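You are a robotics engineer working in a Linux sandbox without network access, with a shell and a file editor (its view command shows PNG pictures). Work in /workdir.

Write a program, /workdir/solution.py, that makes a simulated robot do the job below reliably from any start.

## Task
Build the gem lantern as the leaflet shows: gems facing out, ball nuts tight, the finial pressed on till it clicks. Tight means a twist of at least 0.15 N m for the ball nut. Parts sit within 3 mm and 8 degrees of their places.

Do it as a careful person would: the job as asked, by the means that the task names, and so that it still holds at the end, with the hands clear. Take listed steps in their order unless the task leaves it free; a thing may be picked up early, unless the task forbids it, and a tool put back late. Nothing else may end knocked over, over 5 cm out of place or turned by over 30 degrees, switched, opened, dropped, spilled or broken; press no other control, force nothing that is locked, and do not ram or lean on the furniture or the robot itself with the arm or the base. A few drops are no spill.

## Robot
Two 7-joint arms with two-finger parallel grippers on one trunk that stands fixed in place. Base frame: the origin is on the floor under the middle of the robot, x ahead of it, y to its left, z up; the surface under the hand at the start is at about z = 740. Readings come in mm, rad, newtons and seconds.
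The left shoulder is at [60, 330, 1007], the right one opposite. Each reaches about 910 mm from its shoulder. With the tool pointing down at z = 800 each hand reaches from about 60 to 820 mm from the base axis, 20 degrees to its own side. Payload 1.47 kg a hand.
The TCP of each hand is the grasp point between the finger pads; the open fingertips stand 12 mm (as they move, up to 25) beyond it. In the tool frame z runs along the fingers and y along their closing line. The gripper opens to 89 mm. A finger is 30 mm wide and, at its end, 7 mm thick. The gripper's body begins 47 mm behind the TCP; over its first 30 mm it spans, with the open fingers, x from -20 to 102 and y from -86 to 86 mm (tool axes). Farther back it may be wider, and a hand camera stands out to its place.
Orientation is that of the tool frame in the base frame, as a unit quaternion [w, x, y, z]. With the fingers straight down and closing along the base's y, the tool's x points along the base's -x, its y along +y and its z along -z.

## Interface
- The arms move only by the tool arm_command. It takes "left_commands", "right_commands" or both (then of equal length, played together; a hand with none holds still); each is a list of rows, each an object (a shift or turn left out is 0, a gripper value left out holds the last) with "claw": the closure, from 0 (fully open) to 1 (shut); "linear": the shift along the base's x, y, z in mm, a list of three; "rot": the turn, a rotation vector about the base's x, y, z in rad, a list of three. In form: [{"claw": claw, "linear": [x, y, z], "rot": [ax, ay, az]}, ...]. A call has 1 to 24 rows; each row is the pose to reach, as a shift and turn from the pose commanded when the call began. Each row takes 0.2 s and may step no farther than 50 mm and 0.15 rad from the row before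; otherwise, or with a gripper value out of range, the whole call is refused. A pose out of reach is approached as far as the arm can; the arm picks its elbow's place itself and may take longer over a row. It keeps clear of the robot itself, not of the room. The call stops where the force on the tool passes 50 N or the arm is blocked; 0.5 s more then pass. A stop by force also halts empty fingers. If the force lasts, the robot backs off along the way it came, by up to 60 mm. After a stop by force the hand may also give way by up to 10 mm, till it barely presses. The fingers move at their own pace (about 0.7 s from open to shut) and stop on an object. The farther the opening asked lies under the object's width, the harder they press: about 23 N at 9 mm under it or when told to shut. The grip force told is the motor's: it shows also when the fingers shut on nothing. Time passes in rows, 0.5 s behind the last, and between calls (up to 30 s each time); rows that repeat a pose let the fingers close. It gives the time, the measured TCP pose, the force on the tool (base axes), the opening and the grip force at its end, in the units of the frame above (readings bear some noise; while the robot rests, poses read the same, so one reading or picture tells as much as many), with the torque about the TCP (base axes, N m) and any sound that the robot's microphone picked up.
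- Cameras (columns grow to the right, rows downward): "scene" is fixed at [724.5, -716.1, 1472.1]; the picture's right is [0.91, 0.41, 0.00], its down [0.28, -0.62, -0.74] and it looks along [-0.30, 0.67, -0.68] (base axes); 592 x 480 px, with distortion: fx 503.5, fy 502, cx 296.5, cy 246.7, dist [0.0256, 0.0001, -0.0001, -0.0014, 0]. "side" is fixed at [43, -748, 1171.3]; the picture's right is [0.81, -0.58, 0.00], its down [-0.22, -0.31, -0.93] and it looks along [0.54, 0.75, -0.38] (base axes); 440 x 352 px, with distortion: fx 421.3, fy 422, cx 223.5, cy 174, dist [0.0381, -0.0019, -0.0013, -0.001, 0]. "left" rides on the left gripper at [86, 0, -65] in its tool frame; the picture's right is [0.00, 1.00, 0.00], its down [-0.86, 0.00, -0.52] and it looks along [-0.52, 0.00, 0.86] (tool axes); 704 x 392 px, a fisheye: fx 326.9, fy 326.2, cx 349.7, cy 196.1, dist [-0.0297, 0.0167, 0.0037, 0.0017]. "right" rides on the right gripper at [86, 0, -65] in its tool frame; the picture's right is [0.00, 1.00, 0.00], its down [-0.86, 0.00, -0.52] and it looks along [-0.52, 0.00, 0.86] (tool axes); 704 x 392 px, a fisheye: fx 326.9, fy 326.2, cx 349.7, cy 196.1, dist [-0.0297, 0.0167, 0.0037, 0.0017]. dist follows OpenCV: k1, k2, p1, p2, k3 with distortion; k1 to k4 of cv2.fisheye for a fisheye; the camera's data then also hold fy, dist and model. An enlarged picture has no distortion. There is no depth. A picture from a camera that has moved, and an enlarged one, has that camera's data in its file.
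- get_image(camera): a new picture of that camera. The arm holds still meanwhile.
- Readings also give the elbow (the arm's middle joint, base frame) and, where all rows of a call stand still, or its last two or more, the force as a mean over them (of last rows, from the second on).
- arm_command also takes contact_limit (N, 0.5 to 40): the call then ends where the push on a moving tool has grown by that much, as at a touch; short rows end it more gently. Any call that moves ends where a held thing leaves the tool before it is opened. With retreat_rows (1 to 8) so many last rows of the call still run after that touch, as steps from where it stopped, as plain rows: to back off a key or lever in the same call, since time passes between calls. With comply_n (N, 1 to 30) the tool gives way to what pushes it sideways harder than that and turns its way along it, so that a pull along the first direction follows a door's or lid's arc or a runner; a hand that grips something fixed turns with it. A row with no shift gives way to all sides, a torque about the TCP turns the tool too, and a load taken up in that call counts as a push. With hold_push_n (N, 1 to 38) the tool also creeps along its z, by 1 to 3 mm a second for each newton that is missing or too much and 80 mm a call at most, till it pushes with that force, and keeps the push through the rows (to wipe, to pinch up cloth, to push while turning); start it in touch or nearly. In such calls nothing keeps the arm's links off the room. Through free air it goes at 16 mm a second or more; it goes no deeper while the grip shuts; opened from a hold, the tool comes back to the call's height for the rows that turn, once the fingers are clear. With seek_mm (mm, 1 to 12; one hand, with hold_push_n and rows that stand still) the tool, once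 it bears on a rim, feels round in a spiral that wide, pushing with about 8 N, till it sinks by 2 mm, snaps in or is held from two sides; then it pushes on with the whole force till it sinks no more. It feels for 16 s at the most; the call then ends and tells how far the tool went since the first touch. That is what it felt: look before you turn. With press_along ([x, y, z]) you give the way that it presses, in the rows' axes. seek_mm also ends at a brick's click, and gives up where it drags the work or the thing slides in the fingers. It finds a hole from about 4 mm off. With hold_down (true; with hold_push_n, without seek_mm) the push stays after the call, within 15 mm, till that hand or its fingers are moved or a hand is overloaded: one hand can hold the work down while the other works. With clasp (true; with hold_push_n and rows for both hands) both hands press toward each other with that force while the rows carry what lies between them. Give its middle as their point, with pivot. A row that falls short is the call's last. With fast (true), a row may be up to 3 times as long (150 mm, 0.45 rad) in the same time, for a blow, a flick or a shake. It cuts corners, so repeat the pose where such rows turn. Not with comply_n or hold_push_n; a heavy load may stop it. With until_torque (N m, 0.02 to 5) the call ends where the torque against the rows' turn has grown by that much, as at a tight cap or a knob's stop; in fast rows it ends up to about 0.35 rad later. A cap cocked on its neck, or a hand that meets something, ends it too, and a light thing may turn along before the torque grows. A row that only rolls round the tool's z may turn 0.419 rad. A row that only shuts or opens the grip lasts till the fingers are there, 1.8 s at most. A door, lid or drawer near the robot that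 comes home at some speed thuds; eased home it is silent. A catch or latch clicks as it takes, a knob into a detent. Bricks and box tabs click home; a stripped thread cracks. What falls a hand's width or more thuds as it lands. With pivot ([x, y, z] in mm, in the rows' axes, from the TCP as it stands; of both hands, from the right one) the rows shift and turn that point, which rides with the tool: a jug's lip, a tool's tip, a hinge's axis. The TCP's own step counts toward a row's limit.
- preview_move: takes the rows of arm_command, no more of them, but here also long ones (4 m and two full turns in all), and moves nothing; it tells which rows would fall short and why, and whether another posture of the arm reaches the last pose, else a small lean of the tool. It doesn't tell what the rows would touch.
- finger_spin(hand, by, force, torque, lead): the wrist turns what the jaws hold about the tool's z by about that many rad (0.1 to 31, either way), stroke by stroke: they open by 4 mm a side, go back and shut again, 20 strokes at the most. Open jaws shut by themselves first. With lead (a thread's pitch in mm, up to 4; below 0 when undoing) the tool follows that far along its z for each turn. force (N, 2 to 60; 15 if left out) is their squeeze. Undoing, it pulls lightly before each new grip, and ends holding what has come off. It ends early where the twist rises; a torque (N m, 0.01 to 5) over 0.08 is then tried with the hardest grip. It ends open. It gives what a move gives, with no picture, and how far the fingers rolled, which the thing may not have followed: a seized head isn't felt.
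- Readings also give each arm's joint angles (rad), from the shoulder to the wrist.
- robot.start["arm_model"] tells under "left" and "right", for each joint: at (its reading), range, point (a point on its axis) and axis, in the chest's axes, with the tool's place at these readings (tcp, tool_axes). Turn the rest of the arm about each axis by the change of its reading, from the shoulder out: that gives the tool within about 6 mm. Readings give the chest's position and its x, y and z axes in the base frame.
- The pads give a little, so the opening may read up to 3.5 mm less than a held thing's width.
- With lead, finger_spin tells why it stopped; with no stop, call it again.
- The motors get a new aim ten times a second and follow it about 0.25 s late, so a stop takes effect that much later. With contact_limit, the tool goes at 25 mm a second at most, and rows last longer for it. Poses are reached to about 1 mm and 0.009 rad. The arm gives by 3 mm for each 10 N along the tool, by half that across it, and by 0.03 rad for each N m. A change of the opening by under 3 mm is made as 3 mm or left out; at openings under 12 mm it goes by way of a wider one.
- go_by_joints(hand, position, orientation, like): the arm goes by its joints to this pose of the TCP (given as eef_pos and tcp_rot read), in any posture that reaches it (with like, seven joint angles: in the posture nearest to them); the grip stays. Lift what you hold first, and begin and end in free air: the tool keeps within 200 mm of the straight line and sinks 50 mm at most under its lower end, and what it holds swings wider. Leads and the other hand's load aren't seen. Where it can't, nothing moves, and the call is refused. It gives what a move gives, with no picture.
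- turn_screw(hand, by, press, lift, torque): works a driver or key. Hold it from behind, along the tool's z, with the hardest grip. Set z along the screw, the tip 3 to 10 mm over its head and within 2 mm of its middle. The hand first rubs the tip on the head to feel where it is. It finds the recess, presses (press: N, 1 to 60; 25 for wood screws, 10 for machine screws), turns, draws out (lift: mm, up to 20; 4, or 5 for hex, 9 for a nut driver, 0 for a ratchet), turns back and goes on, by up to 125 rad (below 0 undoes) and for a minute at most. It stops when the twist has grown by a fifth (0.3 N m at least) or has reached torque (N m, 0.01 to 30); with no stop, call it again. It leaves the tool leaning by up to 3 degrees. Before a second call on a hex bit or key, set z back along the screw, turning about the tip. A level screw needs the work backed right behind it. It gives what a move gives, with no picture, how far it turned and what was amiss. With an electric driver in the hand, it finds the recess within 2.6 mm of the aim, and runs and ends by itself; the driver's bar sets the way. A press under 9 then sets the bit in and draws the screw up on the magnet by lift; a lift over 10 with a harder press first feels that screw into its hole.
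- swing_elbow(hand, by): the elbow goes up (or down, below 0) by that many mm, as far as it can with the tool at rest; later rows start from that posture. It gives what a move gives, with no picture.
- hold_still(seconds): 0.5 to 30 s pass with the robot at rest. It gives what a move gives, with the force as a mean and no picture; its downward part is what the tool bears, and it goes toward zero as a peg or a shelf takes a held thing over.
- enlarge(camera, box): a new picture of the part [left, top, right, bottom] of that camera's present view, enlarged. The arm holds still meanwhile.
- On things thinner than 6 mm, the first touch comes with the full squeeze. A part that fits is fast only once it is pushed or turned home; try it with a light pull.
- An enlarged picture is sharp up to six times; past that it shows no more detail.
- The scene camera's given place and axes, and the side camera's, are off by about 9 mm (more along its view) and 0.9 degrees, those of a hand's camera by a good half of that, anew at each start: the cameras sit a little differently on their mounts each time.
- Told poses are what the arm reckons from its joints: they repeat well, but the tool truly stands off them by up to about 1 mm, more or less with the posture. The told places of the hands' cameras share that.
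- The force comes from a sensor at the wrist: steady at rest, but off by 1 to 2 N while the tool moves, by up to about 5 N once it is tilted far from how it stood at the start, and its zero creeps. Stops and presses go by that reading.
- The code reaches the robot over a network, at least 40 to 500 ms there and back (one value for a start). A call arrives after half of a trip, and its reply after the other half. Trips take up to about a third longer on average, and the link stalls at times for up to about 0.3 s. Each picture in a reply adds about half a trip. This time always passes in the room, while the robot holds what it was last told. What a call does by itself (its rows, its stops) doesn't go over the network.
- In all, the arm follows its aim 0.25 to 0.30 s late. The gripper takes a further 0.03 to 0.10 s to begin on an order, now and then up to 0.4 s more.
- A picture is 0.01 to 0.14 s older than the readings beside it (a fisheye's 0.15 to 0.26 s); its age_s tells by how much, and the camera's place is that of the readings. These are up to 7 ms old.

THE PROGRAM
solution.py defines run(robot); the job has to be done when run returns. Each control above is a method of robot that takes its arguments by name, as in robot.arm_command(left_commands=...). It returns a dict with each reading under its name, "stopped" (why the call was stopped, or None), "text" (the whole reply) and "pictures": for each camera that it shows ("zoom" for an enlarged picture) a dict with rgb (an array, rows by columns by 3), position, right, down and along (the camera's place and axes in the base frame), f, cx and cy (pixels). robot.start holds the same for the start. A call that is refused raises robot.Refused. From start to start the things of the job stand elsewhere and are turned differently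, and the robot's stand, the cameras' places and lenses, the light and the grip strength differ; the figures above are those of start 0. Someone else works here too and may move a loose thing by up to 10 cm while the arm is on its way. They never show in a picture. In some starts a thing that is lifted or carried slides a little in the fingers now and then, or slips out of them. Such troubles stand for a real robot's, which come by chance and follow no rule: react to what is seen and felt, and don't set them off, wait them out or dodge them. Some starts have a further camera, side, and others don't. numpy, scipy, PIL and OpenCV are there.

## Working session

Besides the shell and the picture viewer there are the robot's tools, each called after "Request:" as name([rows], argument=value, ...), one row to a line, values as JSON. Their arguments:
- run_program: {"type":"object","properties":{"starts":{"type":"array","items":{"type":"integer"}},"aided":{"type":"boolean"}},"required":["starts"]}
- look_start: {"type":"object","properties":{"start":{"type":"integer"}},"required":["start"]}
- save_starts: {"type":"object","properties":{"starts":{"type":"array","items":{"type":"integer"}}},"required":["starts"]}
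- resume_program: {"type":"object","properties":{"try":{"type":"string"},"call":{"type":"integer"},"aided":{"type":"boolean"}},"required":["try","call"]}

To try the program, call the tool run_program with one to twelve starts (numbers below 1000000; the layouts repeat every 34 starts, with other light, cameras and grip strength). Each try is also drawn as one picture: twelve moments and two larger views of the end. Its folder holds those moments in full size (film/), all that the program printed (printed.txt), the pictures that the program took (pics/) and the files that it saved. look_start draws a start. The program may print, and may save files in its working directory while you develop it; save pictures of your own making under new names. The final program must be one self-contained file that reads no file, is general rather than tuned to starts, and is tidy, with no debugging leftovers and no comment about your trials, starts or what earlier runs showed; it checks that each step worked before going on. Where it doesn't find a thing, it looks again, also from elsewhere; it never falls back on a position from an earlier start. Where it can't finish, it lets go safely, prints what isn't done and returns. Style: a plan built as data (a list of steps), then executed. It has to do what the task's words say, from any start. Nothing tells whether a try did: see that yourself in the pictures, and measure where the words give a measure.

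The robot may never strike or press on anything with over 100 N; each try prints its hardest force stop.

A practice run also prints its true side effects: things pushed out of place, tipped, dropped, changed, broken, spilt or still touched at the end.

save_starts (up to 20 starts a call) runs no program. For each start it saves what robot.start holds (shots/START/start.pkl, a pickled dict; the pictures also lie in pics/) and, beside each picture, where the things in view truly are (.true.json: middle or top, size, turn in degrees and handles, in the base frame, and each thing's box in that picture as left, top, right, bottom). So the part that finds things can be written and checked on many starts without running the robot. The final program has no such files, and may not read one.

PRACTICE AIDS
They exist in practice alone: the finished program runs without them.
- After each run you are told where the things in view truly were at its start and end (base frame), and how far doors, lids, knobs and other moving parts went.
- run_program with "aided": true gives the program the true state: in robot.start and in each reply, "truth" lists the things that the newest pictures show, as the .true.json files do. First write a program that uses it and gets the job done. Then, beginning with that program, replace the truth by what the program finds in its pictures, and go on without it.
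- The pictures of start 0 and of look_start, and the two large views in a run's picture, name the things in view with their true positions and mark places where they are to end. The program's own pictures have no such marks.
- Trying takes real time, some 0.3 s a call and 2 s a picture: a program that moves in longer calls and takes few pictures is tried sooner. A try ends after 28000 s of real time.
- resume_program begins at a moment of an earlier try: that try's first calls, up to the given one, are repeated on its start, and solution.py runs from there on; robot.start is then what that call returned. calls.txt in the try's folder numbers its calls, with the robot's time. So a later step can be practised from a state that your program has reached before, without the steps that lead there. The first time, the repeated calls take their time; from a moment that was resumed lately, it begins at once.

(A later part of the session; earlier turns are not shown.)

Request:
run_program(starts=[41,56,57,63,64,67,49,55], aided=true)

```text
start 41: the program ran to its end; ended at 49 s after 36 calls; force stops 0; side effects: none; picture: runs/009_start41/film.png
truly, at the start (base frame, mm): lantern base middle [294.0, 76.0, 804.0], turned -76.0 degrees; grooved post middle [284.0, 419.0, 802.0], turned -104.0 degrees; gem pane middle [318.0, 262.0, 793.0], turned -97.0 degrees; grooved post middle [334.0, 407.0, 802.0], turned -104.0 degrees; gem pane middle [365.0, 255.0, 793.0], turned -97.0 degrees; grooved post middle [384.0, 394.0, 802.0], turned -104.0 degrees; gem pane middle [460.0, 243.0, 793.0], turned -97.0 degrees; grooved post middle [435.0, 382.0, 802.0], turned -104.0 degrees; gem pane middle [413.0, 249.0, 793.0], turned -97.0 degrees; votive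 holder middle [531.0, -187.0, 756.0], turned 45.0 degrees; votive candle middle [476.0, -290.0, 779.0], turned -99.0 degrees; lantern top middle [376.0, -126.0, 749.0], turned 76.0 degrees; lantern dome middle [332.0, -273.0, 762.0], turned 111.0 degrees; ball nut middle [654.0, -134.0, 752.0], turned 158.0 degrees; ball nut middle [516.0, 92.0, 752.0], turned 168.0 degrees; ball nut middle [461.0, 91.0, 752.0], turned 10.0 degrees
truly, at the end (base frame, mm): lantern base middle [294.0, 76.0, 804.0], turned -76.0 degrees; grooved post middle [284.0, 419.0, 802.0], turned -104.0 degrees; gem pane middle [318.0, 262.0, 793.0], turned -97.0 degrees; grooved post middle [334.0, 407.0, 802.0], turned -104.0 degrees; gem pane middle [365.0, 255.0, 793.0], turned -97.0 degrees; grooved post middle [384.0, 394.0, 802.0], turned -104.0 degrees; gem pane middle [460.0, 243.0, 793.0], turned -97.0 degrees; grooved post middle [435.0, 382.0, 802.0], turned -104.0 degrees; gem pane middle [413.0, 249.0, 793.0], turned -97.0 degrees; votive holder middle [531.0, -187.0, 756.0], turned 45.0 degrees; votive candle middle [476.0, -290.0, 779.0], turned -99.0 degrees; lantern top middle [376.0, -126.0, 749.0], turned 76.0 degrees; lantern dome middle [332.0, -273.0, 762.0], turned 111.0 degrees; ball nut middle [654.0, -134.0, 752.0], turned 158.0 degrees; ball nut middle [516.0, 92.0, 752.0], turned 168.0 degrees; ball nut middle [461.0, 91.0, 752.0], turned 10.0 degrees

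start 56: the program ran to its end; ended at 57 s after 36 calls; force stops 0; side effects: none; picture: runs/009_start56/film.png
truly, at the start (base frame, mm): lantern base middle [628.0, -45.0, 804.0], turned 176.0 degrees; grooved post middle [540.0, 362.0, 802.0], turned -110.0 degrees; gem pane middle [688.0, 153.0, 793.0], turned -83.0 degrees; grooved post middle [588.0, 344.0, 802.0], turned -110.0 degrees; gem pane middle [736.0, 159.0, 793.0], turned -83.0 degrees; grooved post middle [637.0, 326.0, 802.0], turned -110.0 degrees; gem pane middle [831.0, 172.0, 793.0], turned -83.0 degrees; grooved post middle [685.0, 308.0, 802.0], turned -110.0 degrees; gem pane middle [784.0, 165.0, 793.0], turned -83.0 degrees; votive holder middle [512.0, 43.0, 756.0], turned 16.0 degrees; votive candle middle [489.0, -105.0, 779.0], turned -163.0 degrees; lantern top middle [557.0, -234.0, 749.0], turned -4.0 degrees; lantern dome middle [733.0, -367.0, 762.0], turned -16.0 degrees; ball nut middle [715.0, -166.0, 752.0], turned 176.0 degrees; ball nut middle [601.0, -432.0, 752.0], turned -96.0 degrees; ball nut middle [514.0, -344.0, 752.0], turned 64.0 degrees
truly, at the end (base frame, mm): lantern base middle [628.0, -45.0, 804.0], turned 176.0 degrees; grooved post middle [540.0, 362.0, 802.0], turned -110.0 degrees; gem pane middle [688.0, 153.0, 793.0], turned -83.0 degrees; grooved post middle [588.0, 344.0, 802.0], turned -110.0 degrees; gem pane middle [736.0, 159.0, 793.0], turned -83.0 degrees; grooved post middle [637.0, 326.0, 802.0], turned -110.0 degrees; gem pane middle [831.0, 172.0, 793.0], turned -83.0 degrees; grooved post middle [685.0, 308.0, 802.0], turned -110.0 degrees; gem pane middle [784.0, 165.0, 793.0], turned -83.0 degrees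; votive holder middle [512.0, 43.0, 756.0], turned 16.0 degrees; votive candle middle [489.0, -105.0, 779.0], turned -163.0 degrees; lantern top middle [557.0, -234.0, 749.0], turned -4.0 degrees; lantern dome middle [733.0, -367.0, 762.0], turned -16.0 degrees; ball nut middle [715.0, -166.0, 752.0], turned 176.0 degrees; ball nut middle [601.0, -432.0, 752.0], turned -96.0 degrees; ball nut middle [514.0, -344.0, 752.0], turned 64.0 degrees

start 57: the program ran to its end; ended at 41 s after 36 calls; force stops 0; side effects: none; picture: runs/009_start57/film.png
truly, at the start (base frame, mm): lantern base middle [645.0, 0.0, 804.0], turned -162.0 degrees; grooved post middle [590.0, 283.0, 802.0], turned -90.0 degrees; gem pane middle [523.0, 190.0, 793.0], turned -109.0 degrees; grooved post middle [641.0, 283.0, 802.0], turned -90.0 degrees; gem pane middle [569.0, 175.0, 793.0], turned -109.0 degrees; grooved post middle [693.0, 283.0, 802.0], turned -90.0 degrees; gem pane middle [660.0, 144.0, 793.0], turned -109.0 degrees; grooved post middle [745.0, 283.0, 802.0], turned -90.0 degrees; gem pane middle [614.0, 159.0, 793.0], turned -109.0 degrees; votive holder middle [662.0, -137.0, 756.0], turned 23.0 degrees; votive candle middle [717.0, -308.0, 779.0], turned -7.0 degrees; lantern top middle [499.0, -232.0, 749.0], turned -173.0 degrees; lantern dome middle [624.0, -322.0, 762.0], turned -39.0 degrees; ball nut middle [840.0, -430.0, 752.0], turned 159.0 degrees; ball nut middle [697.0, -221.0, 752.0], turned -157.0 degrees; ball nut middle [516.0, -358.0, 752.0], turned 127.0 degrees
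truly, at the end (base frame, mm): lantern base middle [645.0, 0.0, 804.0], turned -162.0 degrees; grooved post middle [590.0, 283.0, 802.0], turned -90.0 degrees; gem pane middle [523.0, 190.0, 793.0], turned -109.0 degrees; grooved post middle [641.0, 283.0, 802.0], turned -90.0 degrees; gem pane middle [569.0, 175.0, 793.0], turned -109.0 degrees; grooved post middle [693.0, 283.0, 802.0], turned -90.0 degrees; gem pane middle [660.0, 144.0, 793.0], turned -109.0 degrees; grooved post middle [745.0, 283.0, 802.0], turned -90.0 degrees; gem pane middle [614.0, 159.0, 793.0], turned -109.0 degrees; votive holder middle [662.0, -137.0, 756.0], turned 23.0 degrees; votive candle middle [717.0, -308.0, 779.0], turned -7.0 degrees; lantern top middle [499.0, -232.0, 749.0], turned -173.0 degrees; lantern dome middle [624.0, -322.0, 762.0], turned -39.0 degrees; ball nut middle [840.0, -430.0, 752.0], turned 159.0 degrees; ball nut middle [697.0, -221.0, 752.0], turned -157.0 degrees; ball nut middle [516.0, -358.0, 752.0], turned 127.0 degrees
short left [ 413.75361687  420.         1034.95638341] [ 398.   491.9 1054.7] (np.float64(93.41842911873323), np.float64(7.954338190544926)) ['right_elbow: [-77.1, -500.0, 1209.1]', "left joints allow a turn about the tool's z of: [6.283, 0.0]", 'chest position: [-0.2, 0.2, 1006.9]', 'chest axes: [[1.0, 0.0, 0.0], [0.0, 1.0, 0.0], [0.0, 0.0, 1.0]]']
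short left [ 633.75361687  400.         1034.95638341] [ 398.   491.9 1054.7] (np.float64(93.41842911873323), np.float64(7.954338190544926)) ['right_elbow: [-77.1, -500.0, 1209.1]', "left joints allow a turn about the tool's z of: [6.283, 0.0]", 'chest position: [-0.2, 0.2, 1006.9]', 'chest axes: [[1.0, 0.0, 0.0], [0.0, 1.0, 0.0], [0.0, 0.0, 1.0]]']
short left [ 613.75361687  130.         1034.95638341] [ 398.   491.9 1054.7] (np.float64(93.41842911873323), np.float64(7.954338190544926)) ['right_elbow: [-77.1, -500.0, 1209.1]', "left joints allow a turn about the tool's z of: [6.283, 0.0]", 'chest position: [-0.2, 0.2, 1006.9]', 'chest axes: [[1.0, 0.0, 0.0], [0.0, 1.0, 0.0], [0.0, 0.0, 1.0]]']
short left [ 363.75361687  130.         1034.95638341] [ 398.   491.9 1054.6] (np.float64(93.41842911873323), np.float64(7.954338190544926)) ['right_elbow: [-77.1, -500.0, 1209.1]', "left joints allow a turn about the tool's z of: [6.283, 0.0]", 'chest position: [-0.2, 0.2, 1006.9]', 'chest axes: [[1.0, 0.0, 0.0], [0.0, 1.0, 0.0], [0.0, 0.0, 1.0]]']
short left [300, 430, 1050] [ 398.   491.9 1054.7] (np.float64(93.41842911873323), np.float64(7.954338190544926)) ['right_elbow: [-77.1, -500.0, 1209.1]', "left joints allow a turn about the tool's z of: [6.283, 0.0]", 'chest position: [-0.2, 0.2, 1006.9]', 'chest axes: [[1.0, 0.0, 0.0], [0.0, 1.0, 0.0], [0.0, 0.0, 1.0]]']

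start 63: the program ran to its end; ended at 43 s after 36 calls; force stops 0; side effects: none; picture: runs/009_start63/film.png
truly, at the start (base frame, mm): lantern base middle [715.0, 142.0, 804.0], turned -35.0 degrees; grooved post middle [508.0, 458.0, 802.0], turned -81.0 degrees; gem pane middle [568.0, 323.0, 793.0], turned -102.0 degrees; grooved post middle [560.0, 466.0, 802.0], turned -81.0 degrees; gem pane middle [615.0, 313.0, 793.0], turned -102.0 degrees; grooved post middle [611.0, 474.0, 802.0], turned -81.0 degrees; gem pane middle [710.0, 294.0, 793.0], turned -102.0 degrees; grooved post middle [662.0, 482.0, 802.0], turned -81.0 degrees; gem pane middle [663.0, 304.0, 793.0], turned -102.0 degrees; votive holder middle [826.0, -180.0, 756.0], turned 133.0 degrees; votive candle middle [766.0, 6.0, 779.0], turned -109.0 degrees; lantern top middle [585.0, -92.0, 749.0], turned 3.0 degrees; lantern dome middle [533.0, 72.0, 762.0], turned -139.0 degrees; ball nut middle [571.0, -248.0, 752.0], turned 113.0 degrees; ball nut middle [505.0, -208.0, 752.0], turned -167.0 degrees; ball nut middle [443.0, -176.0, 752.0], turned -150.0 degrees
truly, at the end (base frame, mm): lantern base middle [715.0, 142.0, 804.0], turned -35.0 degrees; grooved post middle [508.0, 458.0, 802.0], turned -81.0 degrees; gem pane middle [568.0, 323.0, 793.0], turned -102.0 degrees; grooved post middle [560.0, 466.0, 802.0], turned -81.0 degrees; gem pane middle [615.0, 313.0, 793.0], turned -102.0 degrees; grooved post middle [611.0, 474.0, 802.0], turned -81.0 degrees; gem pane middle [710.0, 294.0, 793.0], turned -102.0 degrees; grooved post middle [662.0, 482.0, 802.0], turned -81.0 degrees; gem pane middle [663.0, 304.0, 793.0], turned -102.0 degrees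; votive holder middle [826.0, -180.0, 756.0], turned 133.0 degrees; votive candle middle [766.0, 6.0, 779.0], turned -109.0 degrees; lantern top middle [585.0, -92.0, 749.0], turned 3.0 degrees; lantern dome middle [533.0, 72.0, 762.0], turned -139.0 degrees; ball nut middle [571.0, -248.0, 752.0], turned 113.0 degrees; ball nut middle [505.0, -208.0, 752.0], turned -167.0 degrees; ball nut middle [443.0, -176.0, 752.0], turned -150.0 degrees
short left [ 413.75361687  420.         1034.95638341] [ 430.5  425.2 1025.8] (np.float64(80.01425371685013), np.float64(6.8237247232285085)) ['right_elbow: [-91.8, -374.1, 1258.9]', "left joints allow a turn about the tool's z of: [6.283, 0.0]", 'chest position: [0.1, 0.2, 1006.8]', 'chest axes: [[1.0, 0.0, 0.0], [0.0, 1.0, 0.0], [0.0, 0.0, 1.0]]']
short left [ 633.75361687  400.         1034.95638341] [ 430.5  425.1 1025.9] (np.float64(80.01425371685013), np.float64(6.8237247232285085)) ['right_elbow: [-91.8, -374.1, 1258.9]', "left joints allow a turn about the tool's z of: [6.283, 0.0]", 'chest position: [0.1, 0.2, 1006.8]', 'chest axes: [[1.0, 0.0, 0.0], [0.0, 1.0, 0.0], [0.0, 0.0, 1.0]]']
short left [ 613.75361687  130.         1034.95638341] [ 430.5  425.1 1025.8] (np.float64(80.01425371685013), np.float64(6.8237247232285085)) ['right_elbow: [-91.8, -374.1, 1258.9]', "left joints allow a turn about the tool's z of: [6.283, 0.0]", 'chest position: [0.1, 0.2, 1006.8]', 'chest axes: [[1.0, 0.0, 0.0], [0.0, 1.0, 0.0], [0.0, 0.0, 1.0]]']
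short left [ 363.75361687  130.         1034.95638341] [ 430.5  425.1 1025.8] (np.float64(80.01425371685013), np.float64(6.8237247232285085)) ['right_elbow: [-91.8, -374.1, 1258.9]', "left joints allow a turn about the tool's z of: [6.283, 0.0]", 'chest position: [0.1, 0.2, 1006.8]', 'chest axes: [[1.0, 0.0, 0.0], [0.0, 1.0, 0.0], [0.0, 0.0, 1.0]]']
short left [300, 430, 1050] [ 429.2  424.4 1026.2] (np.float64(80.49767287555267), np.float64(6.826577551069118)) ['right_elbow: [-91.8, -374.1, 1258.9]', "left joints allow a turn about the tool's z of: [6.283, 0.0]", 'chest position: [0.1, 0.2, 1006.8]', 'chest axes: [[1.0, 0.0, 0.0], [0.0, 1.0, 0.0], [0.0, 0.0, 1.0]]']

start 64: the program ran to its end; ended at 52 s after 36 calls; force stops 0; side effects: none; picture: runs/009_start64/film.png
truly, at the start (base frame, mm): lantern base middle [705.0, 149.0, 804.0], turned 49.0 degrees; grooved post middle [579.0, 493.0, 802.0], turned -92.0 degrees; gem pane middle [608.0, 332.0, 793.0], turned -90.0 degrees; grooved post middle [631.0, 491.0, 802.0], turned -92.0 degrees; gem pane middle [656.0, 332.0, 793.0], turned -90.0 degrees; grooved post middle [683.0, 489.0, 802.0], turned -92.0 degrees; gem pane middle [752.0, 331.0, 793.0], turned -90.0 degrees; grooved post middle [735.0, 487.0, 802.0], turned -92.0 degrees; gem pane middle [704.0, 332.0, 793.0], turned -90.0 degrees; votive holder middle [589.0, -215.0, 756.0], turned 28.0 degrees; votive candle middle [680.0, 20.0, 779.0], turned -120.0 degrees; lantern top middle [525.0, -61.0, 749.0], turned -177.0 degrees; lantern dome middle [655.0, -57.0, 762.0], turned 80.0 degrees; ball nut middle [823.0, -61.0, 752.0], turned -3.0 degrees; ball nut middle [843.0, -13.0, 752.0], turned -25.0 degrees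; ball nut middle [762.0, -228.0, 752.0], turned 157.0 degrees
truly, at the end (base frame, mm): lantern base middle [705.0, 149.0, 804.0], turned 49.0 degrees; grooved post middle [579.0, 493.0, 802.0], turned -92.0 degrees; gem pane middle [608.0, 332.0, 793.0], turned -90.0 degrees; grooved post middle [631.0, 491.0, 802.0], turned -92.0 degrees; gem pane middle [656.0, 332.0, 793.0], turned -90.0 degrees; grooved post middle [683.0, 489.0, 802.0], turned -92.0 degrees; gem pane middle [752.0, 331.0, 793.0], turned -90.0 degrees; grooved post middle [735.0, 487.0, 802.0], turned -92.0 degrees; gem pane middle [704.0, 332.0, 793.0], turned -90.0 degrees; votive holder middle [589.0, -215.0, 756.0], turned 28.0 degrees; votive candle middle [680.0, 20.0, 779.0], turned -120.0 degrees; lantern top middle [525.0, -61.0, 749.0], turned -177.0 degrees; lantern dome middle [655.0, -57.0, 762.0], turned 80.0 degrees; ball nut middle [823.0, -61.0, 752.0], turned -3.0 degrees; ball nut middle [843.0, -13.0, 752.0], turned -25.0 degrees; ball nut middle [762.0, -228.0, 752.0], turned 157.0 degrees
short left [ 413.75361687  420.         1034.95638341] [ 365.3  518.8 1018.1] (np.float64(102.21769748867018), np.float64(8.65305664288666)) ['right_elbow: [-88.0, -348.0, 1265.0]', "left joints allow a turn about the tool's z of: [6.283, 0.0]", 'chest position: [-0.1, -0.1, 1006.9]', 'chest axes: [[1.0, 0.0, 0.0], [0.0, 1.0, 0.0], [0.0, 0.0, 1.0]]']
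short left [ 633.75361687  400.         1034.95638341] [ 365.3  518.8 1018.2] (np.float64(102.21769748867018), np.float64(8.65305664288666)) ['right_elbow: [-88.0, -348.0, 1265.0]', "left joints allow a turn about the tool's z of: [6.283, 0.0]", 'chest position: [-0.1, -0.1, 1006.9]', 'chest axes: [[1.0, 0.0, 0.0], [0.0, 1.0, 0.0], [0.0, 0.0, 1.0]]']
short left [ 613.75361687  130.         1034.95638341] [ 365.3  518.8 1018.2] (np.float64(102.21769748867018), np.float64(8.65305664288666)) ['right_elbow: [-88.0, -348.0, 1265.0]', "left joints allow a turn about the tool's z of: [6.283, 0.0]", 'chest position: [-0.1, -0.1, 1006.9]', 'chest axes: [[1.0, 0.0, 0.0], [0.0, 1.0, 0.0], [0.0, 0.0, 1.0]]']
short left [ 363.75361687  130.         1034.95638341] [ 365.3  518.8 1018.2] (np.float64(102.21769748867018), np.float64(8.65305664288666)) ['right_elbow: [-88.0, -348.0, 1265.0]', "left joints allow a turn about the tool's z of: [6.283, 0.0]", 'chest position: [-0.1, -0.1, 1006.9]', 'chest axes: [[1.0, 0.0, 0.0], [0.0, 1.0, 0.0], [0.0, 0.0, 1.0]]']
short left [300, 430, 1050] [ 361.5  514.8 1019.9] (np.float64(103.17361829982343), np.float64(8.145207589903231)) ['right_elbow: [-88.0, -348.0, 1265.0]', "left joints allow a turn about the tool's z of: [6.283, 0.0]", 'chest position: [-0.1, -0.1, 1006.9]', 'chest axes: [[1.0, 0.0, 0.0], [0.0, 1.0, 0.0], [0.0, 0.0, 1.0]]']

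start 67: the program ran to its end; ended at 40 s after 36 calls; force stops 0; side effects: none; picture: runs/009_start67/film.png
truly, at the start (base frame, mm): lantern base middle [530.0, 37.0, 804.0], turned -154.0 degrees; grooved post middle [507.0, 338.0, 802.0], turned -69.0 degrees; gem pane middle [530.0, 240.0, 793.0], turned -96.0 degrees; grooved post middle [556.0, 357.0, 802.0], turned -69.0 degrees; gem pane middle [578.0, 235.0, 793.0], turned -96.0 degrees; grooved post middle [604.0, 376.0, 802.0], turned -69.0 degrees; gem pane middle [674.0, 225.0, 793.0], turned -96.0 degrees; grooved post middle [652.0, 395.0, 802.0], turned -69.0 degrees; gem pane middle [626.0, 230.0, 793.0], turned -96.0 degrees; votive holder middle [494.0, -382.0, 756.0], turned 144.0 degrees; votive candle middle [641.0, -276.0, 779.0], turned 170.0 degrees; lantern top middle [727.0, 25.0, 749.0], turned 53.0 degrees; lantern dome middle [538.0, -219.0, 762.0], turned 128.0 degrees; ball nut middle [679.0, -161.0, 752.0], turned 62.0 degrees; ball nut middle [735.0, -143.0, 752.0], turned -63.0 degrees; ball nut middle [805.0, -322.0, 752.0], turned -155.0 degrees
truly, at the end (base frame, mm): lantern base middle [530.0, 37.0, 804.0], turned -154.0 degrees; grooved post middle [507.0, 338.0, 802.0], turned -69.0 degrees; gem pane middle [530.0, 240.0, 793.0], turned -96.0 degrees; grooved post middle [556.0, 357.0, 802.0], turned -69.0 degrees; gem pane middle [578.0, 235.0, 793.0], turned -96.0 degrees; grooved post middle [604.0, 376.0, 802.0], turned -69.0 degrees; gem pane middle [674.0, 225.0, 793.0], turned -96.0 degrees; grooved post middle [652.0, 395.0, 802.0], turned -69.0 degrees; gem pane middle [626.0, 230.0, 793.0], turned -96.0 degrees; votive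 holder middle [494.0, -382.0, 756.0], turned 144.0 degrees; votive candle middle [641.0, -276.0, 779.0], turned 170.0 degrees; lantern top middle [727.0, 25.0, 749.0], turned 53.0 degrees; lantern dome middle [538.0, -219.0, 762.0], turned 128.0 degrees; ball nut middle [679.0, -161.0, 752.0], turned 62.0 degrees; ball nut middle [735.0, -143.0, 752.0], turned -63.0 degrees; ball nut middle [805.0, -322.0, 752.0], turned -155.0 degrees
short right [ 363.75361687  -90.         1034.95638341] [ 338.8 -336.7 1046.1] (np.float64(-89.83303650968958), np.float64(3.5648694332022863)) ["right hand out of reach, approached as far as the arm can: row 5 (row 5: the arm would meet the robot's body; short by 21.0 mm and 0.14 rad)", "right joints allow a turn about the tool's z of: [0.0, -6.283]", 'chest position: [0.0, 0.0, 1007.1]', 'chest axes: [[1.0, 0.0, 0.0], [0.0, 1.0, 0.0], [0.0, 0.0, 1.0]]']
short right [ 613.75361687 -110.         1034.95638341] [ 338.8 -336.8 1046.2] (np.float64(-89.75437247997817), np.float64(3.6483367306740884)) ["right hand out of reach, approached as far as the arm can: row 1 (row 1: the arm would meet the robot's body; short by 30.0 mm and 0.14 rad)", "right joints allow a turn about the tool's z of: [0.0, -6.283]", 'chest position: [0.0, 0.0, 1007.1]', 'chest axes: [[1.0, 0.0, 0.0], [0.0, 1.0, 0.0], [0.0, 0.0, 1.0]]']
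short right [ 633.75361687 -380.         1034.95638341] [ 338.8 -336.7 1046.2] (np.float64(-89.75437247997817), np.float64(3.6483367306740884)) ["right hand out of reach, approached as far as the arm can: row 1 (row 1: the arm would meet the robot's body; short by 25.0 mm and 0.14 rad)", "right joints allow a turn about the tool's z of: [0.0, -6.283]", 'chest position: [0.0, 0.0, 1007.1]', 'chest axes: [[1.0, 0.0, 0.0], [0.0, 1.0, 0.0], [0.0, 0.0, 1.0]]']
short right [ 383.75361687 -400.         1034.95638341] [ 338.8 -336.8 1046.2] (np.float64(-89.75437247997817), np.float64(3.6483367306740884)) ["right hand out of reach, approached as far as the arm can: row 1 (row 1: the arm would meet the robot's body; short by 7.0 mm and 0.14 rad)", "right joints allow a turn about the tool's z of: [0.0, -6.283]", 'chest position: [0.0, 0.0, 1007.1]', 'chest axes: [[1.0, 0.0, 0.0], [0.0, 1.0, 0.0], [0.0, 0.0, 1.0]]']
short right [300, -430, 1050] [ 331.  -354.4 1047. ] (np.float64(-95.67256524833891), np.float64(2.9138115215450964)) ["right hand out of reach, approached as far as the arm can: row 1 (row 1: the arm would meet the robot's body; short by 6.0 mm and 0.035 rad)", "right joints allow a turn about the tool's z of: [0.0, -6.283]", 'chest position: [0.0, -0.1, 1007.1]', 'chest axes: [[1.0, 0.0, -0.0001], [0.0, 1.0, 0.0001], [0.0001, -0.0001, 1.0]]']

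start 49: the program ran to its end; ended at 51 s after 36 calls; force stops 0; side effects: none; picture: runs/009_start49/film.png
truly, at the start (base frame, mm): lantern base middle [693.0, 141.0, 804.0], turned 170.0 degrees; grooved post middle [475.0, 473.0, 802.0], turned -86.0 degrees; gem pane middle [550.0, 330.0, 793.0], turned -83.0 degrees; grooved post middle [527.0, 477.0, 802.0], turned -86.0 degrees; gem pane middle [597.0, 336.0, 793.0], turned -83.0 degrees; grooved post middle [578.0, 480.0, 802.0], turned -86.0 degrees; gem pane middle [693.0, 347.0, 793.0], turned -83.0 degrees; grooved post middle [630.0, 484.0, 802.0], turned -86.0 degrees; gem pane middle [645.0, 341.0, 793.0], turned -83.0 degrees; votive holder middle [520.0, 166.0, 756.0], turned -22.0 degrees; votive candle middle [592.0, -241.0, 779.0], turned 73.0 degrees; lantern top middle [511.0, -43.0, 749.0], turned -129.0 degrees; lantern dome middle [417.0, -207.0, 762.0], turned -40.0 degrees; ball nut middle [831.0, -89.0, 752.0], turned -136.0 degrees; ball nut middle [729.0, -200.0, 752.0], turned 62.0 degrees; ball nut middle [629.0, 13.0, 752.0], turned 44.0 degrees
truly, at the end (base frame, mm): lantern base middle [693.0, 141.0, 804.0], turned 170.0 degrees; grooved post middle [475.0, 473.0, 802.0], turned -86.0 degrees; gem pane middle [550.0, 330.0, 793.0], turned -83.0 degrees; grooved post middle [527.0, 477.0, 802.0], turned -86.0 degrees; gem pane middle [597.0, 336.0, 793.0], turned -83.0 degrees; grooved post middle [578.0, 480.0, 802.0], turned -86.0 degrees; gem pane middle [693.0, 347.0, 793.0], turned -83.0 degrees; grooved post middle [630.0, 484.0, 802.0], turned -86.0 degrees; gem pane middle [645.0, 341.0, 793.0], turned -83.0 degrees; votive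 holder middle [520.0, 166.0, 756.0], turned -22.0 degrees; votive candle middle [592.0, -241.0, 779.0], turned 73.0 degrees; lantern top middle [511.0, -43.0, 749.0], turned -129.0 degrees; lantern dome middle [417.0, -207.0, 762.0], turned -40.0 degrees; ball nut middle [831.0, -89.0, 752.0], turned -136.0 degrees; ball nut middle [729.0, -200.0, 752.0], turned 62.0 degrees; ball nut middle [629.0, 13.0, 752.0], turned 44.0 degrees

start 55: the program ran to its end; ended at 39 s after 36 calls; force stops 0; side effects: none; picture: runs/009_start55/film.png
truly, at the start (base frame, mm): lantern base middle [558.0, 149.0, 804.0], turned 93.0 degrees; grooved post middle [554.0, 477.0, 802.0], turned -83.0 degrees; gem pane middle [543.0, 291.0, 793.0], turned -70.0 degrees; grooved post middle [605.0, 483.0, 802.0], turned -83.0 degrees; gem pane middle [588.0, 308.0, 793.0], turned -70.0 degrees; grooved post middle [657.0, 490.0, 802.0], turned -83.0 degrees; gem pane middle [678.0, 340.0, 793.0], turned -70.0 degrees; grooved post middle [708.0, 496.0, 802.0], turned -83.0 degrees; gem pane middle [633.0, 324.0, 793.0], turned -70.0 degrees; votive holder middle [738.0, -38.0, 756.0], turned -64.0 degrees; votive candle middle [730.0, 141.0, 779.0], turned 123.0 degrees; lantern top middle [518.0, -55.0, 749.0], turned -90.0 degrees; lantern dome middle [816.0, -83.0, 762.0], turned 12.0 degrees; ball nut middle [728.0, -277.0, 752.0], turned 9.0 degrees; ball nut middle [486.0, -147.0, 752.0], turned 69.0 degrees; ball nut middle [459.0, 130.0, 752.0], turned 179.0 degrees
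truly, at the end (base frame, mm): lantern base middle [558.0, 149.0, 804.0], turned 93.0 degrees; grooved post middle [554.0, 477.0, 802.0], turned -83.0 degrees; gem pane middle [543.0, 291.0, 793.0], turned -70.0 degrees; grooved post middle [605.0, 483.0, 802.0], turned -83.0 degrees; gem pane middle [588.0, 308.0, 793.0], turned -70.0 degrees; grooved post middle [657.0, 490.0, 802.0], turned -83.0 degrees; gem pane middle [678.0, 340.0, 793.0], turned -70.0 degrees; grooved post middle [708.0, 496.0, 802.0], turned -83.0 degrees; gem pane middle [633.0, 324.0, 793.0], turned -70.0 degrees; votive holder middle [738.0, -38.0, 756.0], turned -64.0 degrees; votive candle middle [730.0, 141.0, 779.0], turned 123.0 degrees; lantern top middle [518.0, -55.0, 749.0], turned -90.0 degrees; lantern dome middle [816.0, -83.0, 762.0], turned 12.0 degrees; ball nut middle [728.0, -277.0, 752.0], turned 9.0 degrees; ball nut middle [486.0, -147.0, 752.0], turned 69.0 degrees; ball nut middle [459.0, 130.0, 752.0], turned 179.0 degrees
short left [ 413.75361687  420.         1034.95638341] [ 417.   367.6 1027.3] (np.float64(76.76500152289185), np.float64(6.406663717655274)) ['right_elbow: [-94.2, -396.0, 1252.8]', "left joints allow a turn about the tool's z of: [6.283, 0.0]", 'chest position: [-0.3, -0.1, 1006.9]', 'chest axes: [[1.0, 0.0, 0.0], [0.0, 1.0, 0.0], [0.0, 0.0, 1.0]]']
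short left [ 633.75361687  400.         1034.95638341] [ 417.   367.6 1027.3] (np.float64(76.76500152289185), np.float64(6.406663717655274)) ['right_elbow: [-94.2, -396.0, 1252.8]', "left joints allow a turn about the tool's z of: [6.283, 0.0]", 'chest position: [-0.3, -0.1, 1006.9]', 'chest axes: [[1.0, 0.0, 0.0], [0.0, 1.0, 0.0], [0.0, 0.0, 1.0]]']
short left [ 613.75361687  130.         1034.95638341] [ 417.   367.5 1027.3] (np.float64(76.76500152289185), np.float64(6.406663717655274)) ['right_elbow: [-94.2, -396.0, 1252.8]', "left joints allow a turn about the tool's z of: [6.283, 0.0]", 'chest position: [-0.3, -0.1, 1006.9]', 'chest axes: [[1.0, 0.0, 0.0], [0.0, 1.0, 0.0], [0.0, 0.0, 1.0]]']
short left [ 363.75361687  130.         1034.95638341] [ 417.   367.5 1027.3] (np.float64(76.76500152289185), np.float64(6.406663717655274)) ['right_elbow: [-94.2, -396.0, 1252.8]', "left joints allow a turn about the tool's z of: [6.283, 0.0]", 'chest position: [-0.3, -0.1, 1006.9]', 'chest axes: [[1.0, 0.0, 0.0], [0.0, 1.0, 0.0], [0.0, 0.0, 1.0]]']
short left [300, 430, 1050] [ 417.   367.6 1027.3] (np.float64(76.76500152289185), np.float64(6.406663717655274)) ['right_elbow: [-94.2, -396.0, 1252.8]', "left joints allow a turn about the tool's z of: [6.283, 0.0]", 'chest position: [-0.3, -0.1, 1006.9]', 'chest axes: [[1.0, 0.0, 0.0], [0.0, 1.0, 0.0], [0.0, 0.0, 1.0]]']
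```

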